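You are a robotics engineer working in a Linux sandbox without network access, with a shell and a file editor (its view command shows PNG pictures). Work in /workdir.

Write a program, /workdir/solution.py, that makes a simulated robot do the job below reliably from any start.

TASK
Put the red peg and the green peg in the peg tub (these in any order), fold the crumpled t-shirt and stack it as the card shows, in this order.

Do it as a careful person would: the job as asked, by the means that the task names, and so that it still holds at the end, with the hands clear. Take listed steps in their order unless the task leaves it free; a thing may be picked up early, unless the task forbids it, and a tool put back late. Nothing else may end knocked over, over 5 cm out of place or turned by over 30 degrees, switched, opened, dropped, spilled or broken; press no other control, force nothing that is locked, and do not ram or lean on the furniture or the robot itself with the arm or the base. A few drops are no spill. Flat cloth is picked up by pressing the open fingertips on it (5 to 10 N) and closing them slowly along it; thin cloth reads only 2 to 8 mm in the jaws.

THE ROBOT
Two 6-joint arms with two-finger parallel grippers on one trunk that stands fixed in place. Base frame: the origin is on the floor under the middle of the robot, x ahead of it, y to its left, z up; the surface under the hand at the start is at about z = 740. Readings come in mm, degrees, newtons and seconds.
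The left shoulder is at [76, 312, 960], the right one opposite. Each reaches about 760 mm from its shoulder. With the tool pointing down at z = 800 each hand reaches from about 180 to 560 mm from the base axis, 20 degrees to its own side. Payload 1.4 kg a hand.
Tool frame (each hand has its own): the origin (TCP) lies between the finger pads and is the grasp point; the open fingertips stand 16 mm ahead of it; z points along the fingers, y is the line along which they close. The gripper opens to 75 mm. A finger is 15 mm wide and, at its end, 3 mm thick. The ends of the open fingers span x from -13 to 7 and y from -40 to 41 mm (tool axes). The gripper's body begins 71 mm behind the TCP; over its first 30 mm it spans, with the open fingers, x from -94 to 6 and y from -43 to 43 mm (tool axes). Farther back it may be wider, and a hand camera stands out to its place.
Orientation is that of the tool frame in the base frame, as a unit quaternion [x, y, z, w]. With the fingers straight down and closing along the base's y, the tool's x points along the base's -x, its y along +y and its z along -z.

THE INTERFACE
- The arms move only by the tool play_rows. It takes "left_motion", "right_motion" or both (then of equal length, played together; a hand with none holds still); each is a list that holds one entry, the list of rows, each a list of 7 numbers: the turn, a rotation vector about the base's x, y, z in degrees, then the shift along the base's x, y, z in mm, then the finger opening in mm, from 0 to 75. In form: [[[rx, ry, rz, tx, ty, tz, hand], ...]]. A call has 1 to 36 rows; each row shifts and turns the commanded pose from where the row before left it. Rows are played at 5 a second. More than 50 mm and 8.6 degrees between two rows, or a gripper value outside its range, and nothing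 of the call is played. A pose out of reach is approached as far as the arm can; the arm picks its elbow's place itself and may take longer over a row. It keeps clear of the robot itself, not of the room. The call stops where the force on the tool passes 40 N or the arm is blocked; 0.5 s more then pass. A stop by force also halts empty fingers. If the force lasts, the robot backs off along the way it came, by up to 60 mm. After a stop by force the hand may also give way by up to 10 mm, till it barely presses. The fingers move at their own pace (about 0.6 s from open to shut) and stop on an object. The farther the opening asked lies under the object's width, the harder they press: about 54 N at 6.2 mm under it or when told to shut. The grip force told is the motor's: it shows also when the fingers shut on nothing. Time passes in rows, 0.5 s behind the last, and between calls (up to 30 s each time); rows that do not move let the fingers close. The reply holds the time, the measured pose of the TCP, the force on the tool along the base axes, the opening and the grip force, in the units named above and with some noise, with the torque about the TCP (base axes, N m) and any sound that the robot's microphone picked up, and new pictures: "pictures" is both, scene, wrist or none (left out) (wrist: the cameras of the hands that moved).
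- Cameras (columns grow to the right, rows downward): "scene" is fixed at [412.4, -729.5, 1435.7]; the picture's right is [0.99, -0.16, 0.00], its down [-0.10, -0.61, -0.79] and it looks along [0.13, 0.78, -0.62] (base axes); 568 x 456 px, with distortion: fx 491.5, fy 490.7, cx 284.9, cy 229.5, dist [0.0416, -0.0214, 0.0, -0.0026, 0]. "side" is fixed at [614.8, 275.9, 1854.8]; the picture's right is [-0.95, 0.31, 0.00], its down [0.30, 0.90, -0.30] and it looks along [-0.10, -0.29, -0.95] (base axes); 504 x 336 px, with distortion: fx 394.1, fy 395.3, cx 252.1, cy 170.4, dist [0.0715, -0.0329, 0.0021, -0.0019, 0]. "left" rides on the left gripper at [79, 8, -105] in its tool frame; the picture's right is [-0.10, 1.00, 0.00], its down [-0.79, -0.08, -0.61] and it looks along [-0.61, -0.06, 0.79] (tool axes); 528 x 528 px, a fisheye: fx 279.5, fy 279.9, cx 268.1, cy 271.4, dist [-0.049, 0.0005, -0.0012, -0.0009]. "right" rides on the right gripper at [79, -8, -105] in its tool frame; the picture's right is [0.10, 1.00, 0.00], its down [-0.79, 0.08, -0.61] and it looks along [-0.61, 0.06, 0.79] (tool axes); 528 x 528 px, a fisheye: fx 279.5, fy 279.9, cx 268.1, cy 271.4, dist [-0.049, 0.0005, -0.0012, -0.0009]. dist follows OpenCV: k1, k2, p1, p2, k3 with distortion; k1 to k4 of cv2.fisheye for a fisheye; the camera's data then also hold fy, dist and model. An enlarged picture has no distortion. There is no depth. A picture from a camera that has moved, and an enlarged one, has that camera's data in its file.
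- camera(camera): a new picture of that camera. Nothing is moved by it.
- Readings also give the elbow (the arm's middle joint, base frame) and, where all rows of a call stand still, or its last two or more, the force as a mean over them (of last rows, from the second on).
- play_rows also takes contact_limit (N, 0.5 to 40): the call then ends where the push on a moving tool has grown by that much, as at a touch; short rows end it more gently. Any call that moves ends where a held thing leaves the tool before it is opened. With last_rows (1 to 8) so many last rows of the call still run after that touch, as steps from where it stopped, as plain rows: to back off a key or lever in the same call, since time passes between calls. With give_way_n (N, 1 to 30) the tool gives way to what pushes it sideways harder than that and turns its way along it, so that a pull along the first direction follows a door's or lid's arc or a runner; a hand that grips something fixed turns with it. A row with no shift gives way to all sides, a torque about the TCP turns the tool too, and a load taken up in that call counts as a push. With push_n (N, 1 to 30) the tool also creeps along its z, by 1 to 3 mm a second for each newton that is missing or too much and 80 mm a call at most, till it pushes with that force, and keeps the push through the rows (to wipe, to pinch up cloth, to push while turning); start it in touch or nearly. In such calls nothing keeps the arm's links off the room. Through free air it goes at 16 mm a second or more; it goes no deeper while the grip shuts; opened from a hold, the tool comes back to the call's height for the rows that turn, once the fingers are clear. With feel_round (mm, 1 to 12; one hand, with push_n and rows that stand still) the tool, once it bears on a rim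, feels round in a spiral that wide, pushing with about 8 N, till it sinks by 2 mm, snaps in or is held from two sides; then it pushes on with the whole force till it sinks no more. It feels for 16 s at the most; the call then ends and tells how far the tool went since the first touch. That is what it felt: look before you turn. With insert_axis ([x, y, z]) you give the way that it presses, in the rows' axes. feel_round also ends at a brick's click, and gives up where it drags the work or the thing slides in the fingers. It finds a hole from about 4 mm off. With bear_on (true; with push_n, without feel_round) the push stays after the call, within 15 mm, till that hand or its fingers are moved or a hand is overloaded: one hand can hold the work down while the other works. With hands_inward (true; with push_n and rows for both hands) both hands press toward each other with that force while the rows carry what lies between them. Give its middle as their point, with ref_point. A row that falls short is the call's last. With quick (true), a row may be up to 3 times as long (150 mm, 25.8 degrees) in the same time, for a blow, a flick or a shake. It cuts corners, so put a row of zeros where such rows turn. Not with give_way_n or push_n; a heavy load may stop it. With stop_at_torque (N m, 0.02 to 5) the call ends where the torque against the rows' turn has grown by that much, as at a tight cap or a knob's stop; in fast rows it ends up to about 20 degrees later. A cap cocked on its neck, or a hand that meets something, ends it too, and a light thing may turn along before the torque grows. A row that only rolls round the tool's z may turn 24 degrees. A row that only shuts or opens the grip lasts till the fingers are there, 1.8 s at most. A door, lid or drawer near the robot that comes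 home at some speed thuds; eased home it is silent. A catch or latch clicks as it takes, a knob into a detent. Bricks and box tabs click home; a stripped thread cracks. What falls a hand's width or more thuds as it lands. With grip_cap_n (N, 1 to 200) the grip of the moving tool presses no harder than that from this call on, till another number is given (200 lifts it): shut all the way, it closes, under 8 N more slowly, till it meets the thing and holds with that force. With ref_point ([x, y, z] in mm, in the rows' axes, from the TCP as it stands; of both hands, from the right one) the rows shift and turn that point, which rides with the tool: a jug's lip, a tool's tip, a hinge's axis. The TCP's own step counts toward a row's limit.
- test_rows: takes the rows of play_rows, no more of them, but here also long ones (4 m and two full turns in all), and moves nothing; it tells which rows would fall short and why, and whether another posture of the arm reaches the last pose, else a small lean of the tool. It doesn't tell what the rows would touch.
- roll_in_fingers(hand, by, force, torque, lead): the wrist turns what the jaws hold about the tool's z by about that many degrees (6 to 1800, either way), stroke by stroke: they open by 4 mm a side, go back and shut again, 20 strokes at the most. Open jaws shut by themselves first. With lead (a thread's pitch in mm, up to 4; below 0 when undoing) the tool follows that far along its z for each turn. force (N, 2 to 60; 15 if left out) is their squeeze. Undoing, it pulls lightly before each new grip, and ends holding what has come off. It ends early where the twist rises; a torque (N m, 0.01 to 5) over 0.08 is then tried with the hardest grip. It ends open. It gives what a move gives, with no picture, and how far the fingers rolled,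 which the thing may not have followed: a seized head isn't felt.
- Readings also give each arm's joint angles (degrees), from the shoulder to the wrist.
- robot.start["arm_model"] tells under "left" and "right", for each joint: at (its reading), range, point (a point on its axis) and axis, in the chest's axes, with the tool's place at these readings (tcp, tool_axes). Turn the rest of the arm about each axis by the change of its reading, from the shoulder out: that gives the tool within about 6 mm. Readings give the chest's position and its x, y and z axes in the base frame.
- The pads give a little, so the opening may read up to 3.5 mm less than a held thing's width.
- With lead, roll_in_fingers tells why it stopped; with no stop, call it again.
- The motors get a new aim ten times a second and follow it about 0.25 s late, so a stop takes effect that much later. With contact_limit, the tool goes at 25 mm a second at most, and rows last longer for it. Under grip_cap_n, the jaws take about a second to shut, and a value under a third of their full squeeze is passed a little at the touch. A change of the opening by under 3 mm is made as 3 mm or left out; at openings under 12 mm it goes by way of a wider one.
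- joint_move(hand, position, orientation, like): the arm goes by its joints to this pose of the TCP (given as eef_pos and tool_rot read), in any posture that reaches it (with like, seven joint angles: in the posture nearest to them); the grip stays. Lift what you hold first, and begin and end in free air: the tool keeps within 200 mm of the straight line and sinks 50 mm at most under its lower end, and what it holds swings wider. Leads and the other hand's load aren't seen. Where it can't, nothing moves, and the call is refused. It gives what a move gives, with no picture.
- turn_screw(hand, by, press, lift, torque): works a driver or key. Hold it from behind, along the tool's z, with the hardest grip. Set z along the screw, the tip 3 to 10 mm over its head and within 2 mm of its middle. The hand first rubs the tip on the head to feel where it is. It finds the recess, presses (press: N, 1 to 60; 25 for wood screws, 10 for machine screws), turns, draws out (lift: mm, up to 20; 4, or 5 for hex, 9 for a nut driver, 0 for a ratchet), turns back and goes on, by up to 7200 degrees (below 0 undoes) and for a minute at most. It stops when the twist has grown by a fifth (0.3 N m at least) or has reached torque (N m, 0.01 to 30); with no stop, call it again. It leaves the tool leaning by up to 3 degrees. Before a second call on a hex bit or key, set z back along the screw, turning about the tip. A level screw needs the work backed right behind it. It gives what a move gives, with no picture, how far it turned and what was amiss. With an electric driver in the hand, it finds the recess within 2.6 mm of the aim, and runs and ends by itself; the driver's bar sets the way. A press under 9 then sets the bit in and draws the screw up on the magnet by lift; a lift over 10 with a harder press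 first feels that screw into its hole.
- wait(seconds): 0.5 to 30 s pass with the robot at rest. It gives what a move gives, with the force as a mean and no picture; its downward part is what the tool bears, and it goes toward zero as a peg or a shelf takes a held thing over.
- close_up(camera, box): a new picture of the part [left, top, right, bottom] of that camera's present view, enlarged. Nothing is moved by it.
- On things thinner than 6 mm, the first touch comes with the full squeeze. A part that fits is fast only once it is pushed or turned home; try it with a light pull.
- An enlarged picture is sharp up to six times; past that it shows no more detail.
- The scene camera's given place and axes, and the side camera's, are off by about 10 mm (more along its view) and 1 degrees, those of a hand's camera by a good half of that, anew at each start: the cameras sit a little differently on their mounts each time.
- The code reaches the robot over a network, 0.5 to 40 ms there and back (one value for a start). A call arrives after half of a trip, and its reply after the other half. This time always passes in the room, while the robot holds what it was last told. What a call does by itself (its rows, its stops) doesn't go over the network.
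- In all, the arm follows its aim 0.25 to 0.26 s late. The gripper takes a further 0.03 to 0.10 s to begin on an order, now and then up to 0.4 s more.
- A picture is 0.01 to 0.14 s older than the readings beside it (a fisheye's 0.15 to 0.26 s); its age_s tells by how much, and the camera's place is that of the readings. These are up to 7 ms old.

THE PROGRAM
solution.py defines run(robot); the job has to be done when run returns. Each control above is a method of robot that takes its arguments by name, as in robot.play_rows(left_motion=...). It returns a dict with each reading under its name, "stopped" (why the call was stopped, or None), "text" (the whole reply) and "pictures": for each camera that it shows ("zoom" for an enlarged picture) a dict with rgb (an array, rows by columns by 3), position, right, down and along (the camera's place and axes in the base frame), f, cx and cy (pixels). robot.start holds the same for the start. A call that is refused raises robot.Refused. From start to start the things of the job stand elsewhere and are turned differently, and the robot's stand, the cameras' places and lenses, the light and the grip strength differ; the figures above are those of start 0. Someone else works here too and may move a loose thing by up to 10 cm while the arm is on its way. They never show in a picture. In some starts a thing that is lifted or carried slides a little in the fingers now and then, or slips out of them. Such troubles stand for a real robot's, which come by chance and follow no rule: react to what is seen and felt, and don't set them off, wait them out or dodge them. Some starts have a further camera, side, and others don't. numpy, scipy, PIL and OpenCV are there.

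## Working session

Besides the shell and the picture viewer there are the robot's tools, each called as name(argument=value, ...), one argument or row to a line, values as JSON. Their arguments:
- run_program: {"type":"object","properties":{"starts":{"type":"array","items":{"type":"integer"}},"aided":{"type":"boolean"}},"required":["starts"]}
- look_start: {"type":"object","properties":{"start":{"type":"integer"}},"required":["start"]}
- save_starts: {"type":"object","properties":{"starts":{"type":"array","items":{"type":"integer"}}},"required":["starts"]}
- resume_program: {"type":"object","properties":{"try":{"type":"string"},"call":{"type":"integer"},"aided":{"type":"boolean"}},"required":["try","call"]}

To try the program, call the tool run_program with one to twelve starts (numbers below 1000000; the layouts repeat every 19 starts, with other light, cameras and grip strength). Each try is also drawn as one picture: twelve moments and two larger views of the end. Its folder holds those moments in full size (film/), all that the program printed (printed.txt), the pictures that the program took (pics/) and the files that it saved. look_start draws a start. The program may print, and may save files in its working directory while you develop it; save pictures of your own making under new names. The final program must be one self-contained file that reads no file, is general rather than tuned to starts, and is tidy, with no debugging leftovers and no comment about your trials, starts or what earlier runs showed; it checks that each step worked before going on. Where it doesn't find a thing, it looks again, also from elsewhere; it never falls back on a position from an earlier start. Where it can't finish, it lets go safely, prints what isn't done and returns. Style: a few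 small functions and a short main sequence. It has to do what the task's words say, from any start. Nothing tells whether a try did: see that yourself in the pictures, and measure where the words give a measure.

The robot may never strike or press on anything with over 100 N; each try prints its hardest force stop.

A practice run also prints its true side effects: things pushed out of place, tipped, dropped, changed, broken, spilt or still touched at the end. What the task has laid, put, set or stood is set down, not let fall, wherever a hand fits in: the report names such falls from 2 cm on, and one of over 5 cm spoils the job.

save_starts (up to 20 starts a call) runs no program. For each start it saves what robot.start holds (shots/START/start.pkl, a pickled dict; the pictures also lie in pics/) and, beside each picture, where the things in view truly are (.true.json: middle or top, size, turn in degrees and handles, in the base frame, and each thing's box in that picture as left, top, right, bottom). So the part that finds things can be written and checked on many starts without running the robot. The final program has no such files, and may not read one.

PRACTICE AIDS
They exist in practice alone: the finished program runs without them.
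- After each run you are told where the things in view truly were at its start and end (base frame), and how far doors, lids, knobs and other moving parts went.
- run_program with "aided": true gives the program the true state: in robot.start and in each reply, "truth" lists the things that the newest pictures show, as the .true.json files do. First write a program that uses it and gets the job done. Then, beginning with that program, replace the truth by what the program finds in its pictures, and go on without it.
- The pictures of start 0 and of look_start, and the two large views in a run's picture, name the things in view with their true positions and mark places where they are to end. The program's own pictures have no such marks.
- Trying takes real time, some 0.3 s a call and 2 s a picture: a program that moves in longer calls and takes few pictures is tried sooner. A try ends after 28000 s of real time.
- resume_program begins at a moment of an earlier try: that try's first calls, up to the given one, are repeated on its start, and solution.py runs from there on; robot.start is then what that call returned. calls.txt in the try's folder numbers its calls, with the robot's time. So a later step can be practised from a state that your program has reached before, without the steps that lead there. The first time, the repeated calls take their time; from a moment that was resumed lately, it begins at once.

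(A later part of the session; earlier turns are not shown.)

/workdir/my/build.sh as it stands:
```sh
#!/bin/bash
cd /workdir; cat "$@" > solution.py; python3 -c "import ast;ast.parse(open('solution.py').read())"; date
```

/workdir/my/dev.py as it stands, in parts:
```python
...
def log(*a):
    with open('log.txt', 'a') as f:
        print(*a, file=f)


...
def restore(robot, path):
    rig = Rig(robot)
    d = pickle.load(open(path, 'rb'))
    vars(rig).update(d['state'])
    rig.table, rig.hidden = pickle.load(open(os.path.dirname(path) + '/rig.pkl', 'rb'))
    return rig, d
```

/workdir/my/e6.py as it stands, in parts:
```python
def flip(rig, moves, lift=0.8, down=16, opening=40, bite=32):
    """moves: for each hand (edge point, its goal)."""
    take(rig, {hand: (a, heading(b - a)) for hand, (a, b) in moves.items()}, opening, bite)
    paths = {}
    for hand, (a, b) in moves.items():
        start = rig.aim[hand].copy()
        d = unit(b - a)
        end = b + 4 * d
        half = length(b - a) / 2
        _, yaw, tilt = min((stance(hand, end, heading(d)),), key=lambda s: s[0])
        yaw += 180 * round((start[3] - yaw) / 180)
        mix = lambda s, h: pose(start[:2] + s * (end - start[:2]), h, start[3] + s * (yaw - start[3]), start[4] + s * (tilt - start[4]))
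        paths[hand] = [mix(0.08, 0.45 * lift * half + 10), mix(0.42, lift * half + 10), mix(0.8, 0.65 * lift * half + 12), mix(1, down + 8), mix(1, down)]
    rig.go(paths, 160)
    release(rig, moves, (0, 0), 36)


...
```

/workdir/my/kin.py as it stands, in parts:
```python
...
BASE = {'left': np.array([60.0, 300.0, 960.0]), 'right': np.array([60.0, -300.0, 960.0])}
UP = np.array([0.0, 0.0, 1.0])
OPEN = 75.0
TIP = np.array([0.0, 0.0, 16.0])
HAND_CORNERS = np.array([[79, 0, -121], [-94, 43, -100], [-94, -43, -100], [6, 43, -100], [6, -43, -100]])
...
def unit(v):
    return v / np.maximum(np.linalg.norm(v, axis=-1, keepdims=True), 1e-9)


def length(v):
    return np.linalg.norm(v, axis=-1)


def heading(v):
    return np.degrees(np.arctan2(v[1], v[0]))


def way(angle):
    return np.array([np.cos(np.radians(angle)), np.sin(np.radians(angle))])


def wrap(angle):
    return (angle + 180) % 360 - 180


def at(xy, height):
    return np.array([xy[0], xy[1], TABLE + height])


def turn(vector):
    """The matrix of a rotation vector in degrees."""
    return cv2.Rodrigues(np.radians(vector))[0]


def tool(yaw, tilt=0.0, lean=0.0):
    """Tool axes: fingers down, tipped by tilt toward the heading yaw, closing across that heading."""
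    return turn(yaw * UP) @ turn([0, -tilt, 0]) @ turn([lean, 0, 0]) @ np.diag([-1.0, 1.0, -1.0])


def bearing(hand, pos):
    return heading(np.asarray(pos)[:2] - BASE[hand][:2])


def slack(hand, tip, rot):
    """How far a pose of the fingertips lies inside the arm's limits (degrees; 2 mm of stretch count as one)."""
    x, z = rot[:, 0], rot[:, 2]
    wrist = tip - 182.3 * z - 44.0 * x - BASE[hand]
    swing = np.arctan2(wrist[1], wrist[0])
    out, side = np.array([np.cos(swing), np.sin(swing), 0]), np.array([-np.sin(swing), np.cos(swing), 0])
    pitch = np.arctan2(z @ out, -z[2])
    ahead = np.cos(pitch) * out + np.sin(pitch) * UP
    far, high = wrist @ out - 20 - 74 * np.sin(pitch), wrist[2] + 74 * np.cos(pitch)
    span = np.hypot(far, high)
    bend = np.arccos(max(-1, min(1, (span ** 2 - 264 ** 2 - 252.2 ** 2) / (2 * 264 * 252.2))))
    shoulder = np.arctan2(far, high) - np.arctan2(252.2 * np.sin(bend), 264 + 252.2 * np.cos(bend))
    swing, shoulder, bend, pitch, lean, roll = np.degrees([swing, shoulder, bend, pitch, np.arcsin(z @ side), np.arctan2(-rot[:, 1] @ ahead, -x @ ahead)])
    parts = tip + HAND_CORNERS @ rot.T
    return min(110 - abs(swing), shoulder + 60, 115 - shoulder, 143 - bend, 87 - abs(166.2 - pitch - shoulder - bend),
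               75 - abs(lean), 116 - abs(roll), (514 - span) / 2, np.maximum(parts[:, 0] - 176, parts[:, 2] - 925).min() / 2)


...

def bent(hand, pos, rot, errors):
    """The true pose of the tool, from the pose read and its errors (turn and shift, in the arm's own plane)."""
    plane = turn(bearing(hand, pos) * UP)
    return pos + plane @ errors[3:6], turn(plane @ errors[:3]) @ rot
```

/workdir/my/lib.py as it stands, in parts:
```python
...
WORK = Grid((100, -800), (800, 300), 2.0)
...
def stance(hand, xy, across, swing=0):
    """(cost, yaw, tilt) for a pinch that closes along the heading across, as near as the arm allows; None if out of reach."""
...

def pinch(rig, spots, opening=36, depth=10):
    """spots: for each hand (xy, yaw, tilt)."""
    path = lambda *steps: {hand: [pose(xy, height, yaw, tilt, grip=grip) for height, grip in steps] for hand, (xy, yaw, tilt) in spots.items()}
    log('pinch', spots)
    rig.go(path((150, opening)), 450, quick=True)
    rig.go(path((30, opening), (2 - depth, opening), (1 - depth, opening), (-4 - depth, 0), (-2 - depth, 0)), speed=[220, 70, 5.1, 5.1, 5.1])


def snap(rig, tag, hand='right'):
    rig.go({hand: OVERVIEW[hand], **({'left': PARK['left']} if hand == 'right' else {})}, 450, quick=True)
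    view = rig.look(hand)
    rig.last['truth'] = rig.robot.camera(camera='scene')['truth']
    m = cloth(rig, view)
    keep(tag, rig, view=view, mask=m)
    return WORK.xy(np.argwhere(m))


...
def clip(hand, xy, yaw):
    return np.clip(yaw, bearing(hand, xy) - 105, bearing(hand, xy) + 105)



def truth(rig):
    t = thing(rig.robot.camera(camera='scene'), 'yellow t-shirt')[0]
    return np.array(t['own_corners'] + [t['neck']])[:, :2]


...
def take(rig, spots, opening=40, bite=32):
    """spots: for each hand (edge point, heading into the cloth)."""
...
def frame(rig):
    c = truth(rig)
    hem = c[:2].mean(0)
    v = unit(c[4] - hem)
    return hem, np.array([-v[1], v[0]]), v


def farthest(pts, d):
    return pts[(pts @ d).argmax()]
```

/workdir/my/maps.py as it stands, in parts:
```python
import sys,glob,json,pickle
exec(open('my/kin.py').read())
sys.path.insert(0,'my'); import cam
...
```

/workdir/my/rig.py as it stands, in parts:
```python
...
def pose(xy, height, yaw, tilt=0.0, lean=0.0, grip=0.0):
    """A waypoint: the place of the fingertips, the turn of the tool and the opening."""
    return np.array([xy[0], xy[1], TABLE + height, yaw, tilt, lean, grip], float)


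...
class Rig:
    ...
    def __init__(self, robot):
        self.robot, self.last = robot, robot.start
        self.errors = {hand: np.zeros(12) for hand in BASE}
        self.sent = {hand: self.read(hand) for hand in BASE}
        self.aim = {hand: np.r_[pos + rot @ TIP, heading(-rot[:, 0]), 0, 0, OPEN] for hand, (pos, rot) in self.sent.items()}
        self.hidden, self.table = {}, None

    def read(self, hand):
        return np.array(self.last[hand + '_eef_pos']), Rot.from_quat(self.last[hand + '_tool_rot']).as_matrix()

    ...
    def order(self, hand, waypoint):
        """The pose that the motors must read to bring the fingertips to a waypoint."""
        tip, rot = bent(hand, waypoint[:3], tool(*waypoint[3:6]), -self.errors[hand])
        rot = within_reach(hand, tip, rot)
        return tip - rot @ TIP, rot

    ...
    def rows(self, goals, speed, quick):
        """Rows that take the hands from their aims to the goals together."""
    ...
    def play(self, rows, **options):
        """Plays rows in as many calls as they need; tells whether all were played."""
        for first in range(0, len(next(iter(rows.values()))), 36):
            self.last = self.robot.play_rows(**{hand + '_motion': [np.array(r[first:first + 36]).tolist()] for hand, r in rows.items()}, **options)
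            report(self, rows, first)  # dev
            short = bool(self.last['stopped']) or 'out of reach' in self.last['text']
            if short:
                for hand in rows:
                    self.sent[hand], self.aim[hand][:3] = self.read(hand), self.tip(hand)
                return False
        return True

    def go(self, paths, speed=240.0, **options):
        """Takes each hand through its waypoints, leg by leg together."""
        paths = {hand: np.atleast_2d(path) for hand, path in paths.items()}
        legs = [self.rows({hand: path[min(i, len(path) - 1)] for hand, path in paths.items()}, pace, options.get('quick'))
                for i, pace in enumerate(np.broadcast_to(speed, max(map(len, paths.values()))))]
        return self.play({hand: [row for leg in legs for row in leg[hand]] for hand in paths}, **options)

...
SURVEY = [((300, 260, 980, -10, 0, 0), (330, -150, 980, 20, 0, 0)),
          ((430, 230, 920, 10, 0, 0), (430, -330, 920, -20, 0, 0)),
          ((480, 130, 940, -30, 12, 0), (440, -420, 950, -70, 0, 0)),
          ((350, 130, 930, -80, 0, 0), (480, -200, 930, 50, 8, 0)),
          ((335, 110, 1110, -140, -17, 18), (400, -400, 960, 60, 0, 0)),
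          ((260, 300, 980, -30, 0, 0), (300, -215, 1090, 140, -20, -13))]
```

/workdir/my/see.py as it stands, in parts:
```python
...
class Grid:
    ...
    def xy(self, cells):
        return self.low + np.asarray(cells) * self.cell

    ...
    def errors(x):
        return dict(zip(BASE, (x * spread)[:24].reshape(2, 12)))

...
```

```bash
cd /workdir && cat runs/012_start16/log.txt && G="(160,-580),(680,-20)" python3 my/show.py 1.1 3 'runs/012_start16/k*'
```

```text
[-1.   0.1] [0.1 1. ] [ 197.4 -160. ] [ 238.8 -476. ]
pinch {'left': (array([ 209.3, -160.9]), np.float64(37.95071062386232), -24), 'right': (array([ 250.8, -477. ]), np.float64(-92.8553382690124), 0)}
  [174.7|88] l [ 209 -162  890] e[ 0 -1  1  0  0  0] F[-4  7 -2] w40.1 f0 r [ 253 -481  889] e[ 2 -4 -1  0  0  0] F[ 3 -4  2] w39.6 f0 stops so far: 1
  [178.0|104] l [ 211 -177  749] e[  2 -15  21  -4   0   0] F[0 0 6] w4.1 f55 r [ 266 -482  742] e[14 -5 14  1 -4 -1] F[ 1  0 13] w2.9 f55 stops so far: 1
  [180.4|118] l [ 297 -170  840] e[-138    6  101   78   31  -44] F[-2  2 -1] w4.1 f55 r [ 295 -479  793] e[-61   6  37   1  -1  -1] F[-4  3 -1] w2.6 f55 left hand out of reach, approached as far as the arm can: row 9 (row 9: joint 6 at its end (1 is at the shoulder); short by 7.0 mm and 3.0 degrees) stops so far: 1
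  [181.7|125] l [ 301 -169  840] e[ 11  -6 -93  80   9 -34] F[ 1 -2 -1] w12.0 f0 r [ 295 -481  794] e[   0   -2 -109    1    0   -1] F[0 1 1] w11.8 f0 left hand out of reach, approached as far as the arm can: row 1 (row 1: joint 6 at its end (1 is at the shoulder); short by 2.0 mm and 7.0 degrees) stops so far: 1
  [182.4|130] r [ 295 -475  799] e[   1 -261 -290  -23   14  129] F[ 1 -1  0] w39.6 f0 l [ 303 -167  840] e[  20 -422 -122  -23    9   88] F[ 1 -2  0] w40.1 f0 left hand out of reach, approached as far as the arm can: row 1 (row 1: joint 6 at its end (1 is at the shoulder); short by 11.0 mm and 19.0 degrees) stops so far: 1
## 1 near t=183.4 open 0.85 top 788.0 [[532, -518, 746], [282, -472, 763], [285, -137, 752], [607, -219, 741], [426, -80, 742]]
127.68919532466755 [ 563.4 -422. ]
pinch {'right': (array([ 551.4, -421. ]), np.float64(-93.83531812043537), 0)}
  [185.0|138] r [ 311 -469  805] e[-246  -50  -87   24  -17  -71] F[ 1 -4 -3] w71.8 f0 right hand out of reach, approached as far as the arm can: row 4 (row 4: joint 6 at its end (1 is at the shoulder); short by 3.0 mm and 4.0 degrees) stops so far: 1
  [190.8|154] r [ 553 -423  743] e[ 1 -2 15  0 -1  0] F[ 1 -1  3] w1.9 f45 stops so far: 1
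  [193.1|168] r [ 430 -411  760] e[2 0 4 0 0 0] F[ 4 -1  0] w1.9 f44 stops so far: 1
  [194.8|175] r [ 424 -411  864] e[-4  0 -2  0  0 -1] F[ 0  1 -2] w35.5 f0 stops so far: 1
  [198.0|179] r [ 300 -215 1091] e[-1  0  1  0  0 -1] F[0 1 2] w74.9 f0 l [284 257 961] e[ 4 -3  1  0  0  0] F[ 2 -1  1] w74.9 f0 stops so far: 1
locate 73 [-0.3 -0.  -0.1  1.1  0.3  2.8] 0.26
## 2 sleeve t=199.0 open 0.71 top 787.0 [[411, -500, 753], [296, -478, 764], [286, -140, 753], [579, -260, 741], [432, -87, 745]]
pinch {'right': (array([ 468.8, -505.1]), np.float64(-91.63920804755492), 0)}
  [201.7|187] r [ 464 -505  892] e[-5  1  2  0  0  0] F[-1  0  0] w40.1 f0 stops so far: 1
  [205.0|208] r [ 470 -507  744] e[ 1 -2 16  0 -1  0] F[ 0 -2  6] w1.9 f54 stops so far: 1
  [206.6|220] r [ 428 -501  759] e[0 1 3 0 0 0] F[-2  2  1] w1.9 f54 stops so far: 1
  [208.3|235] r [ 426 -500  863] e[-2  2 -3  0  0  0] F[ 0  1 -1] w36.0 f0 stops so far: 1
  [210.8|239] r [ 300 -216 1093] e[ 0 -1  3  0  0  0] F[ 0 -2 -2] w74.9 f0 l [283 257 960] e[ 4 -3  0  0  0  0] F[1 0 0] w74.9 f0 stops so far: 1
locate 73 [-0.4 -0.1 -0.1  0.9  0.9  1.9] 0.24
## 3 hem t=211.8 open 0.71 top 787.0 [[403, -499, 757], [303, -483, 764], [286, -140, 753], [579, -260, 741], [432, -87, 745]]
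```

View /workdir/my/a.png

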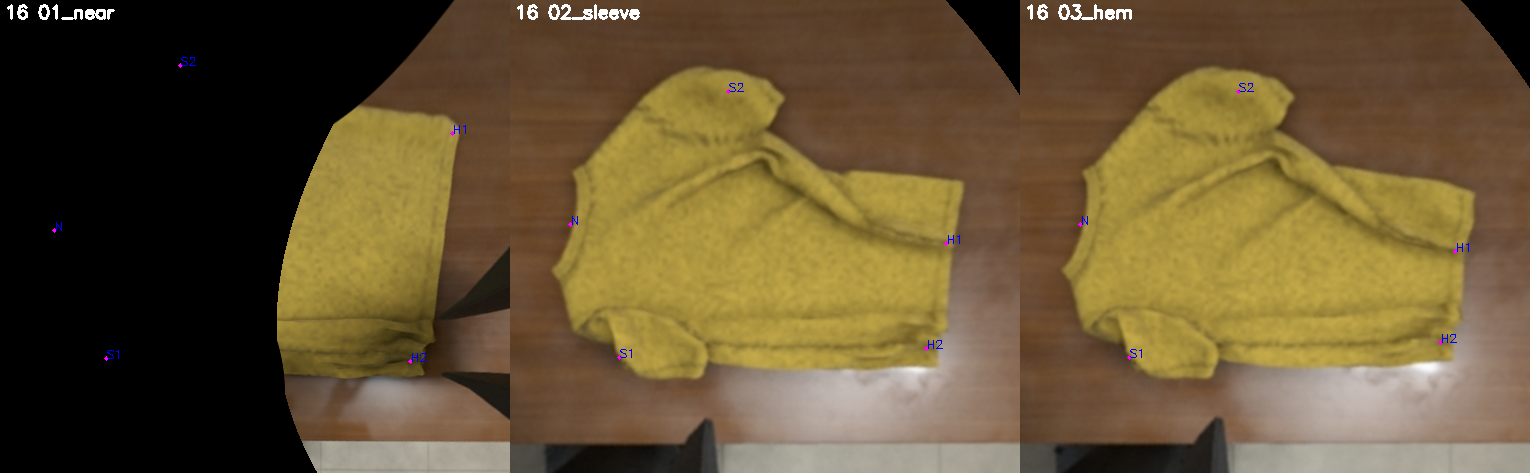

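```bash
cd /workdir && python3 - <<'EOF'
import re
p='my/rig.py'; s=open(p).read()
s=s.replace("""        self.sent = {hand: self.read(hand) for hand in BASE}
        self.aim = {hand: np.r_[pos + rot @ TIP, heading(-rot[:, 0]), 0, 0, OPEN] for hand, (pos, rot) in self.sent.items()}
        self.hidden, self.table = {}, None
""","""        self.sent, self.aim, self.hidden, self.table = {}, {}, {}, None
        for hand in BASE:
            self.settle(hand, OPEN)

    def settle(self, hand, grip):
        \"\"\"Takes the place where the hand is as its aim.\"\"\"
        self.sent[hand] = self.read(hand)
        pos, rot = bent(hand, *self.sent[hand], self.errors[hand])
        yaw, tilt, lean = Rot.from_matrix(rot @ tool(0)).as_euler('ZYX', degrees=True)
        self.aim[hand] = np.r_[pos + rot @ TIP, bearing(hand, pos) + wrap(yaw - bearing(hand, pos)), -tilt, lean, grip]
""")
s=s.replace("""                    self.sent[hand], self.aim[hand][:3] = self.read(hand), self.tip(hand)
""","""                    self.settle(hand, rows[hand][first:first + 36][-1][6])
""")
s=s.replace("""        tip, rot = bent(hand, waypoint[:3], tool(*waypoint[3:6]), -self.errors[hand])
""","""        yaw = bearing(hand, waypoint) + np.clip(waypoint[3] - bearing(hand, waypoint), -ROLL, ROLL)
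        tip, rot = bent(hand, waypoint[:3], tool(yaw, *waypoint[4:6]), -self.errors[hand])
""")
open(p,'w').write(s)
p='my/kin.py'; s=open(p).read()
s=s.replace("OPEN = 75.0\n","OPEN, ROLL = 75.0, 110\n")
open(p,'w').write(s)
EOF
python3 - <<'EOF'
exec(''.join(open(f'/workdir/my/{n}.py').read() for n in ('kin','see','rig')))
for p in SURVEY:
    for h,q in zip(BASE,p):
        print(h,q,round(q[3]-bearing(h,q)),round(slack(h,np.array(q[:3],float),tool(*q[3:6])),1))
EOF
cat my/t6.py | head -60
```

```text
left (300, 260, 980, -10, 0, 0) -1 7.9
right (330, -150, 980, 20, 0, 0) -9 5.1
left (430, 230, 920, 10, 0, 0) 21 11.7
right (430, -330, 920, -20, 0, 0) -15 12.3
left (480, 130, 940, -30, 12, 0) -8 13.2
right (440, -420, 950, -70, 0, 0) -52 3.1
left (350, 130, 930, -80, 0, 0) -50 15.4
right (480, -200, 930, 50, 8, 0) 37 11.5
left (335, 110, 1110, -140, -17, 18) -105 3.7
right (400, -400, 960, 60, 0, 0) 76 8.5
left (260, 300, 980, -30, 0, 0) -30 7.5
right (300, -215, 1090, 140, -20, -13) 120 2.9
import sys,glob,pickle,json
exec(''.join(open(f'/workdir/my/{n}.py').read() for n in ('kin','see','rig')))
sys.path.insert(0,'/workdir/my'); import cam
table,hidden=pickle.load(open('runs/005_start1/rig.pkl','rb'))
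d=pickle.load(open('shots/1/start.pkl','rb'))
def cam_at(hand,p):
    pic=dict(d['pictures'][hand]); R0=Rot.from_quat(d[hand+'_tool_rot']).as_matrix(); p0=np.array(d[hand+'_eef_pos'])
    R=tool(*p[3:6]); pos=p[:3]-R@TIP
    pic['position']=pos+R@R0.T@(np.array(pic['position'])-p0)
    for k in('right','down','along'): pic[k]=R@R0.T@np.array(pic[k])
    return View(pic,hidden[hand])
def score(hand,p,G):
    s=slack(hand,p[:3],tool(*p[3:6]))
    if s<3: return -10+s
    v=cam_at(hand,p); P=G.points(); uv=v.pixels(P)
    ok=(uv>4).all(-1)&(uv<523).all(-1); i=np.int32(uv.clip(0,527)); ok&=~v.hidden[i[...,1],i[...,0]]
    dd=P-v.place; ob=np.hypot(dd[...,0],dd[...,1])/-dd[...,2]
    return ok.mean()*10-ob.mean()-0.001*max(0,length(dd).mean()-500)
if __name__=='__main__':
  ims=[]
  for hand,lo,hi in(('right',(170,-680),(660,60)),('right',(180,-540),(640,20)),('left',(170,-400),(650,200))):
    G=Grid(lo,hi,20)
    r=optimize.differential_evolution(lambda p:-score(hand,p,G),[(230,600),(-650,400),(900,1300),(-180,180),(-45,45),(-45,45)],seed=1,maxiter=60,popsize=14,polish=False)
    v=cam_at(hand,r.x); print(hand,r.x.round(),r.fun,v.place.round())
    G=Grid((100,-800),(800,300),3); im=np.uint8(v.above(G)[1])[::-1,::-1]*200
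    im=np.ascontiguousarray(np.dstack([im]*3)); px=lambda q:tuple(np.int32(np.array(G.shape)-1-G.cells(q))[::-1].tolist()); cv2.rectangle(im,px(lo),px(hi),(255,0,0)); ims.append(im)
  cam.sheet(ims,3,'my/a.png')
```

```bash
cd /workdir && python3 - <<'EOF'
p='my/rig.py'; s=open(p).read()
s=s.replace("""        yaw = bearing(hand, waypoint) + np.clip(waypoint[3] - bearing(hand, waypoint), -ROLL, ROLL)
        tip, rot = bent(hand, waypoint[:3], tool(yaw, *waypoint[4:6]), -self.errors[hand])
""","""        tip, rot = bent(hand, waypoint[:3], tool(*waypoint[3:6]), -self.errors[hand])
""")
open(p,'w').write(s)
p='my/kin.py'; s=open(p).read()
s=s.replace("OPEN, ROLL = 75.0, 110\n","OPEN = 75.0\n")
a=s.index('def slack'); b=s.index('def bent')
s=s[:a]+'''def posture(hand, tip, rot):
    """The arm's angles for a pose of the fingertips (swing, shoulder, bend, pitch, lean, roll) and its stretch."""
    x, z = rot[:, 0], rot[:, 2]
    wrist = tip - 182.3 * z - 44.0 * x - BASE[hand]
    swing = np.arctan2(wrist[1], wrist[0])
    out, side = np.array([np.cos(swing), np.sin(swing), 0]), np.array([-np.sin(swing), np.cos(swing), 0])
    pitch = np.arctan2(z @ out, -z[2])
    ahead = np.cos(pitch) * out + np.sin(pitch) * UP
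    far, high = wrist @ out - 20 - 74 * np.sin(pitch), wrist[2] + 74 * np.cos(pitch)
    span = np.hypot(far, high)
    bend = np.arccos(max(-1, min(1, (span ** 2 - 264 ** 2 - 252.2 ** 2) / (2 * 264 * 252.2))))
    shoulder = np.arctan2(far, high) - np.arctan2(252.2 * np.sin(bend), 264 + 252.2 * np.cos(bend))
    return *np.degrees([swing, shoulder, bend, pitch, np.arcsin(z @ side), np.arctan2(-rot[:, 1] @ ahead, -x @ ahead)]), span


def slack(hand, tip, rot):
    """How far a pose of the fingertips lies inside the arm's limits (degrees; 2 mm count as one)."""
    swing, shoulder, bend, pitch, lean, roll, span = posture(hand, tip, rot)
    parts = tip + HAND_CORNERS @ rot.T
    return min(110 - abs(swing), shoulder + 60, 115 - shoulder, 143 - bend, 87 - abs(166.2 - pitch - shoulder - bend),
               75 - abs(lean), 116 - abs(roll), (514 - span) / 2, np.maximum(parts[:, 0] - 176, parts[:, 2] - 925).min() / 2)


def within_reach(hand, tip, rot):
    """The tool axes, rolled back and pitched no more than the arm needs to bring the fingertips to tip."""
    axis = np.r_[way(bearing(hand, tip) - 90), 0]

    def pitched(pitch):
        axes = turn(pitch * axis) @ rot
        roll = posture(hand, tip, axes)[5]
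        return axes @ turn((roll - np.clip(roll, -112, 112)) * UP)

    room = lambda pitch: min(2, slack(hand, tip, pitched(pitch)))
    if room(0) >= 2:
        return pitched(0)
    best = max(sorted(range(-60, 131, 10), key=abs), key=room)
    for step in np.sign(best) * np.array([5, 2.5, 1.2, 0.6]):
        best -= step * (room(best - step) >= 2)
    return pitched(best)


'''+s[b:]
open(p,'w').write(s)
EOF
python3 - <<'EOF'
exec(''.join(open(f'/workdir/my/{n}.py').read() for n in ('kin','see','rig')))
for yaw in (0,60,80,100,-140,-170):
    t=at((400,-100),50); R=within_reach('left',t,tool(yaw))
    print(yaw,np.round(posture('left',t,tool(yaw)),0),np.round(posture('left',t,R),0),round(slack('left',t,R),1))
EOF
```

```text
0 [-46.  81.   0.   0.   0.  46. 541.] [-46.  70.  20.   7.  -0.  46. 508.] 2.8
60 [-45.  66.  29.   0.   0. 105. 499.] [-45.  66.  29.   0.   0. 105. 499.] 7.3
80 [-46.  60.  40.   0.   0. 126. 486.] [-45.  64.  33.   0.   0. 111. 495.] 4.6
100 [-47.  57.  46.   0.   0. 147. 475.] [-45.  64.  32.   0.   0. 110. 496.] 5.9
-140 [-54.  75.  11.   0.   0. -86. 514.] [-54.  70.  20.   1.   0. -86. 508.] 2.9
-170 [ -54.   63.   35.    0.    0. -116.  492.] [ -54.   64.   33.    0.    0. -112.  495.] 4.1
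```

```bash
cd /workdir && python3 - <<'EOF'
p='my/lib.py'; s=open(p).read()
a=s.index('def pinch'); b=s.index('def snap')
s=s[:a]+'''def pinch(rig, spots, opening=36, more=0):
    """spots: for each hand (xy, yaw, tilt)."""
    depth = {hand: more + np.interp(length(xy - BASE[hand][:2]), (220, 450), (6, 10)) for hand, (xy, _, _) in spots.items()}
    path = lambda *steps: {hand: [pose(xy, height - depth[hand], yaw, tilt, grip=grip) for height, grip in steps] for hand, (xy, yaw, tilt) in spots.items()}
    log('pinch', spots)
    rig.go(path((150, opening)), 450, quick=True)
    rig.go(path((40, opening), (2, opening), (1, opening), (-4, 0), (-2, 0)), speed=[220, 70, 5.1, 5.1, 5.1])


'''+s[b:]
open(p,'w').write(s)
p='my/e6.py'; s=open(p).read()
s=s.replace("""        _, yaw, tilt = min((stance(hand, end, heading(d)),), key=lambda s: s[0])
        yaw += 180 * round((start[3] - yaw) / 180)
""","""        yaw, tilt = start[3], 0
""")
open(p,'w').write(s)
EOF
my/build.sh my/kin.py my/see.py my/rig.py my/dev.py my/lib.py my/e6.py
```

```text
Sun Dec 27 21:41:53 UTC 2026
```

resume_program(
  try="011_start16",
  call=112,
  aided=true,
)

```text
start 16: the program ran to its end; ended at 213 s after 26 calls; force stops 0; side effects: none; picture: runs/013_start16/film.png
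truly, at the start (base frame, mm): red peg middle [516.0, 502.0, 747.0], turned -102.0 degrees; peg tub top [601.0, 369.0, 744.0], turned -85.0 degrees; green peg middle [550.0, 220.0, 747.0], turned -38.0 degrees; yellow t-shirt middle [496.0, 47.0, 768.0], its own corners (two of the hem, then the upper outer ends) [[495.0, -10.0, 741.0], [404.0, 62.0, 742.0], [402.0, 55.0, 742.0], [548.0, 42.0, 741.0]], the middle of its top edge [531.0, 113.0, 745.0], 19% lying open; folded yellow t-shirt middle [335.0, 381.0, 771.0], turned -87.0 degrees; folded yellow t-shirt middle [348.0, 375.0, 750.0], turned -89.0 degrees
truly, at the end (base frame, mm): red peg middle [516.0, 502.0, 747.0], turned -102.0 degrees; peg tub top [601.0, 369.0, 744.0], turned -85.0 degrees; green peg middle [550.0, 220.0, 747.0], turned -38.0 degrees; yellow t-shirt middle [429.0, -278.0, 751.0], its own corners (two of the hem, then the upper outer ends) [[428.0, -485.0, 759.0], [343.0, -470.0, 759.0], [434.0, -181.0, 753.0], [415.0, -209.0, 774.0]], the middle of its top edge [447.0, -78.0, 742.0], 40% lying open; folded yellow t-shirt middle [335.0, 381.0, 771.0], turned -87.0 degrees; folded yellow t-shirt middle [348.0, 375.0, 750.0], turned -89.0 degrees; peg tub middle [601.0, 369.0, 762.0], turned -85.0 degrees
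```

```bash
cd /workdir && cat runs/013_start16/log.txt && G="(160,-580),(680,-20)" python3 my/show.py 1.1 3 'runs/013_start16/k*'
```

```text
[-1.   0.1] [0.1 1. ] [ 197.4 -160. ] [ 238.8 -476. ]
pinch {'left': (array([ 209.3, -160.9]), np.float64(37.95071062386232), -24), 'right': (array([ 250.8, -477. ]), np.float64(-92.8553382690124), 0)}
  [174.7|4] l [ 210 -161  880] e[ 0 -1  0  0  0  0] F[-3  6 -1] w40.1 f0 r [ 253 -482  884] e[ 3 -4  1  0  0  0] F[ 2 -4  2] w39.6 f0 stops so far: 1
  [178.1|27] l [ 212 -178  749] e[  2 -16  21  -4   0   0] F[0 1 6] w4.1 f55 r [ 264 -482  742] e[12 -5 11  0 -3 -1] F[ 0  1 11] w2.9 f55 stops so far: 1
  [181.4|49] l [ 441 -184  757] e[-6 -4  1  0  1  0] F[ 2 -2  1] w4.1 f55 r [ 357 -485  756] e[ 1  0  0  1 -1  0] F[0 0 0] w2.9 f55 stops so far: 1
  [183.2|64] l [ 443 -182  861] e[-4 -2 -5  0  0  0] F[ 7 -8  0] w36.0 f0 r [ 355 -487  861] e[ 0 -1 -5  1  0 -1] F[ 0  2 -2] w35.5 f0 stops so far: 1
  [185.7|69] r [ 303 -218 1087] e[ 3 -3 -4  0  0 -1] F[-1  0 -4] w74.4 f0 l [278 256 956] e[-2 -4 -4  0  0  0] F[4 0 2] w74.6 f0 stops so far: 1
locate 65 [-0.3 -0.  -0.1  1.3  1.2  2.4] 0.25
## 1 near t=186.7 open 0.64 top 782.0 [[532, -518, 745], [336, -475, 760], [430, -171, 760], [607, -220, 741], [425, -79, 742]]
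56.03039741804352 [ 623.4 -192. ]
pinch {'right': (array([ 611.4, -191. ]), np.float64(71.1798208985057), 28)}
  [188.5|75] r [ 612 -193  874] e[ 1 -1 -6  0  1  0] F[10  0  1] w39.6 f0 stops so far: 1
  [192.4|101] r [ 617 -191  745] e[ 6  0 17  1 -1 -1] F[-3  0  5] w2.9 f55 stops so far: 1
  [195.1|130] r [ 404 -176  756] e[ 1 -2  0  0  0  0] F[2 0 1] w2.9 f55 stops so far: 1
  [196.8|147] r [ 402 -177  859] e[-1 -2 -7  0  1 -1] F[-3 -1 -2] w35.5 f0 stops so far: 1
  [198.2|152] r [ 301 -215 1088] e[ 1  0 -3  0  0 -1] F[2 0 4] w74.9 f0 l [277 257 956] e[-3 -3 -4  0  0  0] F[2 0 0] w74.6 f0 stops so far: 1
locate 58 [-0.4 -0.1 -0.1  0.9  0.6  1.8] 0.26
## 2 sleeve t=199.2 open 0.42 top 784.0 [[528, -485, 746], [339, -468, 759], [434, -181, 753], [414, -206, 773], [447, -78, 742]]
pinch {'right': (array([ 518.8, -477.1]), np.float64(-96.10319378025628), 0)}
  [201.9|160] r [ 519 -476  881] e[ 0  1  1  0 -1  0] F[ 5 -1  1] w40.1 f0 stops so far: 1
  [205.3|176] r [ 521 -477  743] e[ 1  0 15  1 -1  0] F[0 0 7] w2.4 f55 stops so far: 1
  [207.4|192] r [ 434 -471  755] e[ 4  0 -1  0 -1 -1] F[0 2 0] w2.4 f55 stops so far: 1
  [209.1|205] r [ 430 -470  860] e[ 0  0 -6  0  0  0] F[-1  0 -2] w36.2 f0 stops so far: 1
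  [211.9|209] r [ 303 -217 1089] e[ 3 -3 -1  0 -1 -1] F[0 3 3] w74.6 f0 l [277 257 956] e[-3 -3 -4  0  0  0] F[ 1 -1  0] w74.6 f0 stops so far: 1
locate 59 [-0.4 -0.  -0.1  1.4  1.1  2.2] 0.23
## 3 hem t=212.9 open 0.4 top 784.0 [[428, -485, 759], [343, -470, 759], [434, -181, 753], [415, -209, 774], [447, -78, 742]]
```

View /workdir/my/a.png

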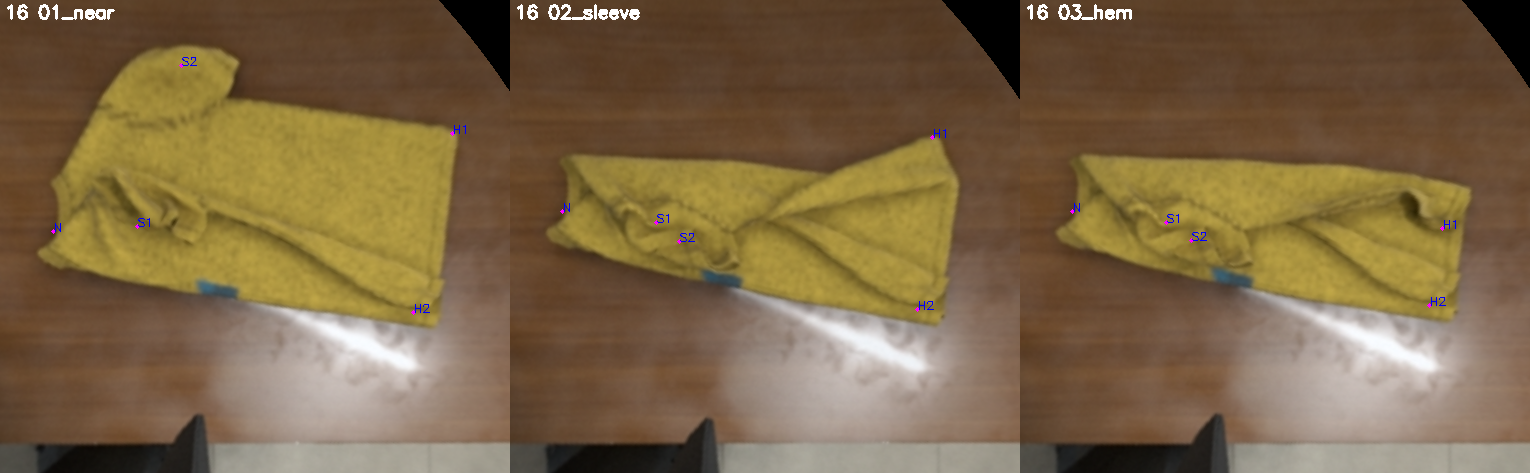

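```bash
cd /workdir && cat > my/e6.py <<'EOF'


def flip(rig, edges, d, opening=28, bite=22, down=16, sweep=30, slide=0.45):
    """edges: for each hand (edge point, its distance from the fold's line); d: the way of the fold."""
    take(rig, {hand: (a, heading(d)) for hand, (a, _) in edges.items()}, opening, bite)
    paths, leave = {}, {}
    for hand, (a, flap) in edges.items():
        start = rig.aim[hand].copy()
        free = flap - bite
        end = a + (flap + free - 15 - slide * opening) * d
        mix = lambda s, h, more=0, grip=0: pose(start[:2] + s * (end - start[:2]) + more * d, h, start[3], (1 - s) * start[4], grip=grip)
        paths[hand] = [mix(0.12, 0.3 * free + 10), mix(0.5, 0.65 * free + 12), mix(0.85, 0.4 * free + 14), mix(1, down + 4), mix(1, down)]
        leave[hand] = [mix(1, down + 1, 0, opening), mix(1, down + 6, sweep, opening), mix(1, 110, sweep + 10, opening)]
    rig.go(paths, 150)
    rig.go(leave, [5.1, 80, 220])


def run(robot):
    rig, d = restore(robot, '/workdir/runs/011_start16/k01_y.pkl')
    pts = WORK.xy(np.argwhere(d['mask']))
    hem, u, v = frame(rig)
    s, h = farthest(pts, unit(u + 0.45 * v)) - 10 * v, farthest(pts, unit(u - v)) + 12 * v
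    log(u, v, s, h)
    flip(rig, {'left': (s, (s - hem) @ u - 94), 'right': (h, (h - hem) @ u - 92)}, -u)
    pts = snap(rig, 'near')
    c = truth(rig)
    hem = c[4] - 418 * v
    near = np.percentile((pts - hem) @ u, 98)
    s = farthest(pts, unit(-u + 0.45 * v)) - 10 * v
    log(near, s)
    flip(rig, {'right': (s, -(s - hem) @ u - 94)}, u)
    pts = snap(rig, 'sleeve')
    uv = (pts - hem) @ np.array([u, v]).T
    near = uv[uv[:, 1] < 80, 0].max()
    h = farthest(pts, unit(-u - 0.6 * v)) + 12 * v
    flip(rig, {'right': (h, -(h - hem) @ u + near - 184)}, u)
    pts = snap(rig, 'hem')
EOF
my/build.sh my/kin.py my/see.py my/rig.py my/dev.py my/lib.py my/e6.py
```

```text
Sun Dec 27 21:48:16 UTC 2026
```

resume_program(
  try="011_start16",
  call=112,
  aided=true,
)

```text
start 16: the program ran to its end; ended at 211 s after 26 calls; force stops 0; side effects: none; picture: runs/014_start16/film.png
truly, at the start (base frame, mm): red peg middle [516.0, 502.0, 747.0], turned -102.0 degrees; peg tub top [601.0, 369.0, 744.0], turned -85.0 degrees; green peg middle [550.0, 220.0, 747.0], turned -38.0 degrees; yellow t-shirt middle [496.0, 47.0, 768.0], its own corners (two of the hem, then the upper outer ends) [[495.0, -10.0, 741.0], [404.0, 62.0, 742.0], [402.0, 55.0, 742.0], [548.0, 42.0, 741.0]], the middle of its top edge [531.0, 113.0, 745.0], 19% lying open; folded yellow t-shirt middle [335.0, 381.0, 771.0], turned -87.0 degrees; folded yellow t-shirt middle [348.0, 375.0, 750.0], turned -89.0 degrees
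truly, at the end (base frame, mm): red peg middle [516.0, 502.0, 747.0], turned -102.0 degrees; peg tub top [601.0, 369.0, 744.0], turned -85.0 degrees; green peg middle [550.0, 220.0, 747.0], turned -38.0 degrees; yellow t-shirt middle [424.0, -281.0, 747.0], its own corners (two of the hem, then the upper outer ends) [[474.0, -518.0, 753.0], [351.0, -492.0, 755.0], [389.0, -152.0, 751.0], [454.0, -212.0, 766.0]], the middle of its top edge [436.0, -83.0, 742.0], 54% lying open; folded yellow t-shirt middle [335.0, 381.0, 771.0], turned -87.0 degrees; folded yellow t-shirt middle [348.0, 375.0, 750.0], turned -89.0 degrees; peg tub middle [601.0, 369.0, 762.0], turned -85.0 degrees
```

```bash
cd /workdir && cat runs/014_start16/log.txt | cut -c1-170 && G="(160,-580),(680,-20)" python3 my/show.py 1.1 3 'runs/014_start16/k*'
```

```text
[-1.   0.1] [0.1 1. ] [ 197.2 -162. ] [ 239. -474.]
pinch {'left': (array([ 205.2, -162.6]), np.float64(37.42354566990883), -24), 'right': (array([ 246.9, -474.7]), np.float64(-93.05900295537467), 0)}
  [174.7|4] l [ 205 -163  880] e[0 0 0 0 0 0] F[ 5 -5 -1] w28.1 f0 r [ 250 -479  884] e[ 3 -4  0  0  0  0] F[ 3 -5  2] w27.6 f0 stops so far: 1
  [178.1|17] l [ 203 -175  750] e[ -2 -12  21  -3   1   0] F[-1  3  7] w4.3 f13 r [ 256 -480  742] e[ 9 -5 11  0 -2  0] F[ 1 -1 12] w2.4 f55 stops so far: 1
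  [180.8|31] l [ 398 -183  761] e[-3 -5  5 -1  0 -1] F[0 0 1] w4.1 f13 r [ 314 -482  756] e[ 0 -1  0  1 -1 -1] F[1 0 2] w2.4 f55 stops so far: 1
  [182.6|41] l [ 435 -184  842] e[-5 -2 -8  1  0  0] F[-5  4 -2] w28.1 f0 r [ 353 -483  845] e[-1  1 -5  1  0 -1] F[ 0  2 -2] w28.3 f0 stops so far: 1
  [185.2|46] r [ 302 -217 1086] e[ 1 -2 -4  0  0 -1] F[2 1 2] w74.9 f0 l [278 259 957] e[-2 -1 -3  0  0  0] F[1 0 1] w74.9 f0 stops so far: 1
locate 63 [-0.4 -0.  -0.1  1.4  1.1  2.5] 0.27
## 1 near t=186.2 open 0.72 top 778.0 [[541, -519, 745], [342, -491, 756], [389, -154, 756], [608, -219, 742], [429, -81, 742]]
82.4500771213905 [ 627.2 -194. ]
pinch {'right': (array([ 619.2, -193.3]), np.float64(65.79884523945725), 28)}
  [188.1|52] r [ 618 -199  877] e[-1 -6 -3  0  0  0] F[12  1  2] w28.1 f0 stops so far: 1
  [191.4|74] r [ 627 -195  746] e[ 8 -1 18  1 -1  0] F[0 0 5] w1.9 f55 stops so far: 1
  [194.1|106] r [ 457 -182  759] e[ 4 -2  3  0 -1  0] F[3 0 0] w1.9 f55 stops so far: 1
  [195.9|120] r [ 412 -180  844] e[-1 -3 -6  0  0  0] F[ 0 -1 -2] w27.8 f0 stops so far: 1
  [197.2|125] r [ 302 -215 1088] e[ 1  0 -2  1  0 -1] F[-3 -2 -2] w74.6 f0 l [278 259 957] e[-2 -1 -3  0  0  0] F[1 0 0] w74.9 f0 stops so far: 1
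locate 78 [-0.4 -0.1 -0.   1.1  0.8  2. ] 0.24
## 2 sleeve t=198.2 open 0.55 top 777.0 [[484, -518, 756], [344, -489, 756], [389, -152, 751], [453, -211, 766], [436, -83, 742]]
pinch {'right': (array([ 505. , -513.4]), np.float64(-95.62137627587998), 0)}
  [201.1|134] r [ 504 -514  883] e[-1 -1  3  0  0  0] F[ 9 -5  1] w27.8 f0 stops so far: 1
  [204.4|151] r [ 507 -514  745] e[ 2 -1 17  1 -1  0] F[-1  0  6] w2.6 f55 stops so far: 1
  [206.0|163] r [ 494 -511  752] e[ 2  1 -4  1  0 -1] F[-7  5  0] w2.6 f55 stops so far: 1
  [207.7|174] r [ 452 -508  845] e[ 0  1 -5  1  0 -1] F[ 7 -4 -1] w27.6 f0 stops so far: 1
  [210.2|177] r [ 301 -216 1090] e[ 0 -2  0  0 -1 -1] F[2 0 3] w74.6 f0 l [278 259 957] e[-2 -1 -3  0  0  0] F[ 0 -1  0] w74.9 f0 stops so far: 1
locate 78 [-0.3 -0.  -0.1  1.1  0.7  2.7] 0.28
## 3 hem t=211.2 open 0.54 top 777.0 [[474, -518, 753], [351, -492, 755], [389, -152, 751], [454, -212, 766], [436, -83, 742]]
```

View /workdir/my/a.png

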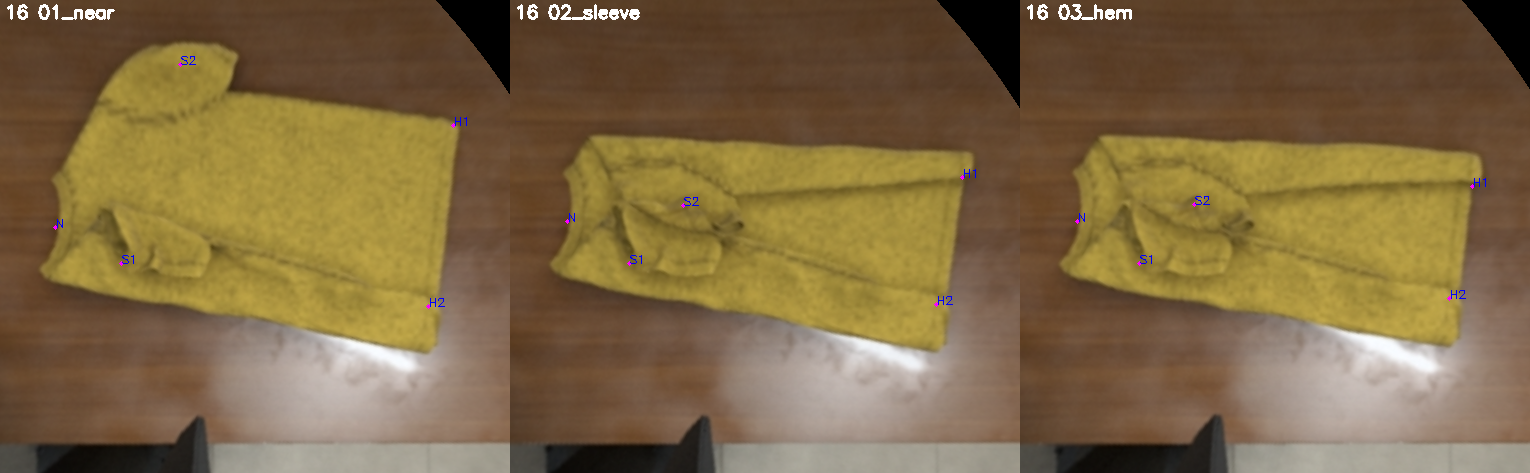

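```bash
cd /workdir; ls runs/014_start16/film; tail -28 runs/014_start16/calls.txt
```

```text
00_172s.png
01_172s.png
02_172s.png
03_183s.png
04_186s.png
05_186s.png
06_186s.png
07_197s.png
08_198s.png
09_210s.png
10_211s.png
11_211s.png
111 171.9 s camera
112 172.1 s camera
113 172.1 s camera
114 174.7 s play_rows
115 178.1 s play_rows
116 180.8 s play_rows
117 182.6 s play_rows
118 185.2 s play_rows
119 186.2 s wait
120 186.2 s camera
121 186.4 s camera
122 186.5 s camera
123 188.1 s play_rows
124 191.4 s play_rows
125 194.1 s play_rows
126 195.9 s play_rows
127 197.2 s play_rows
128 198.2 s wait
129 198.2 s camera
130 198.4 s camera
131 201.1 s play_rows
132 204.4 s play_rows
133 206.0 s play_rows
134 207.7 s play_rows
135 210.2 s play_rows
136 211.2 s wait
137 211.3 s camera
138 211.4 s camera
```

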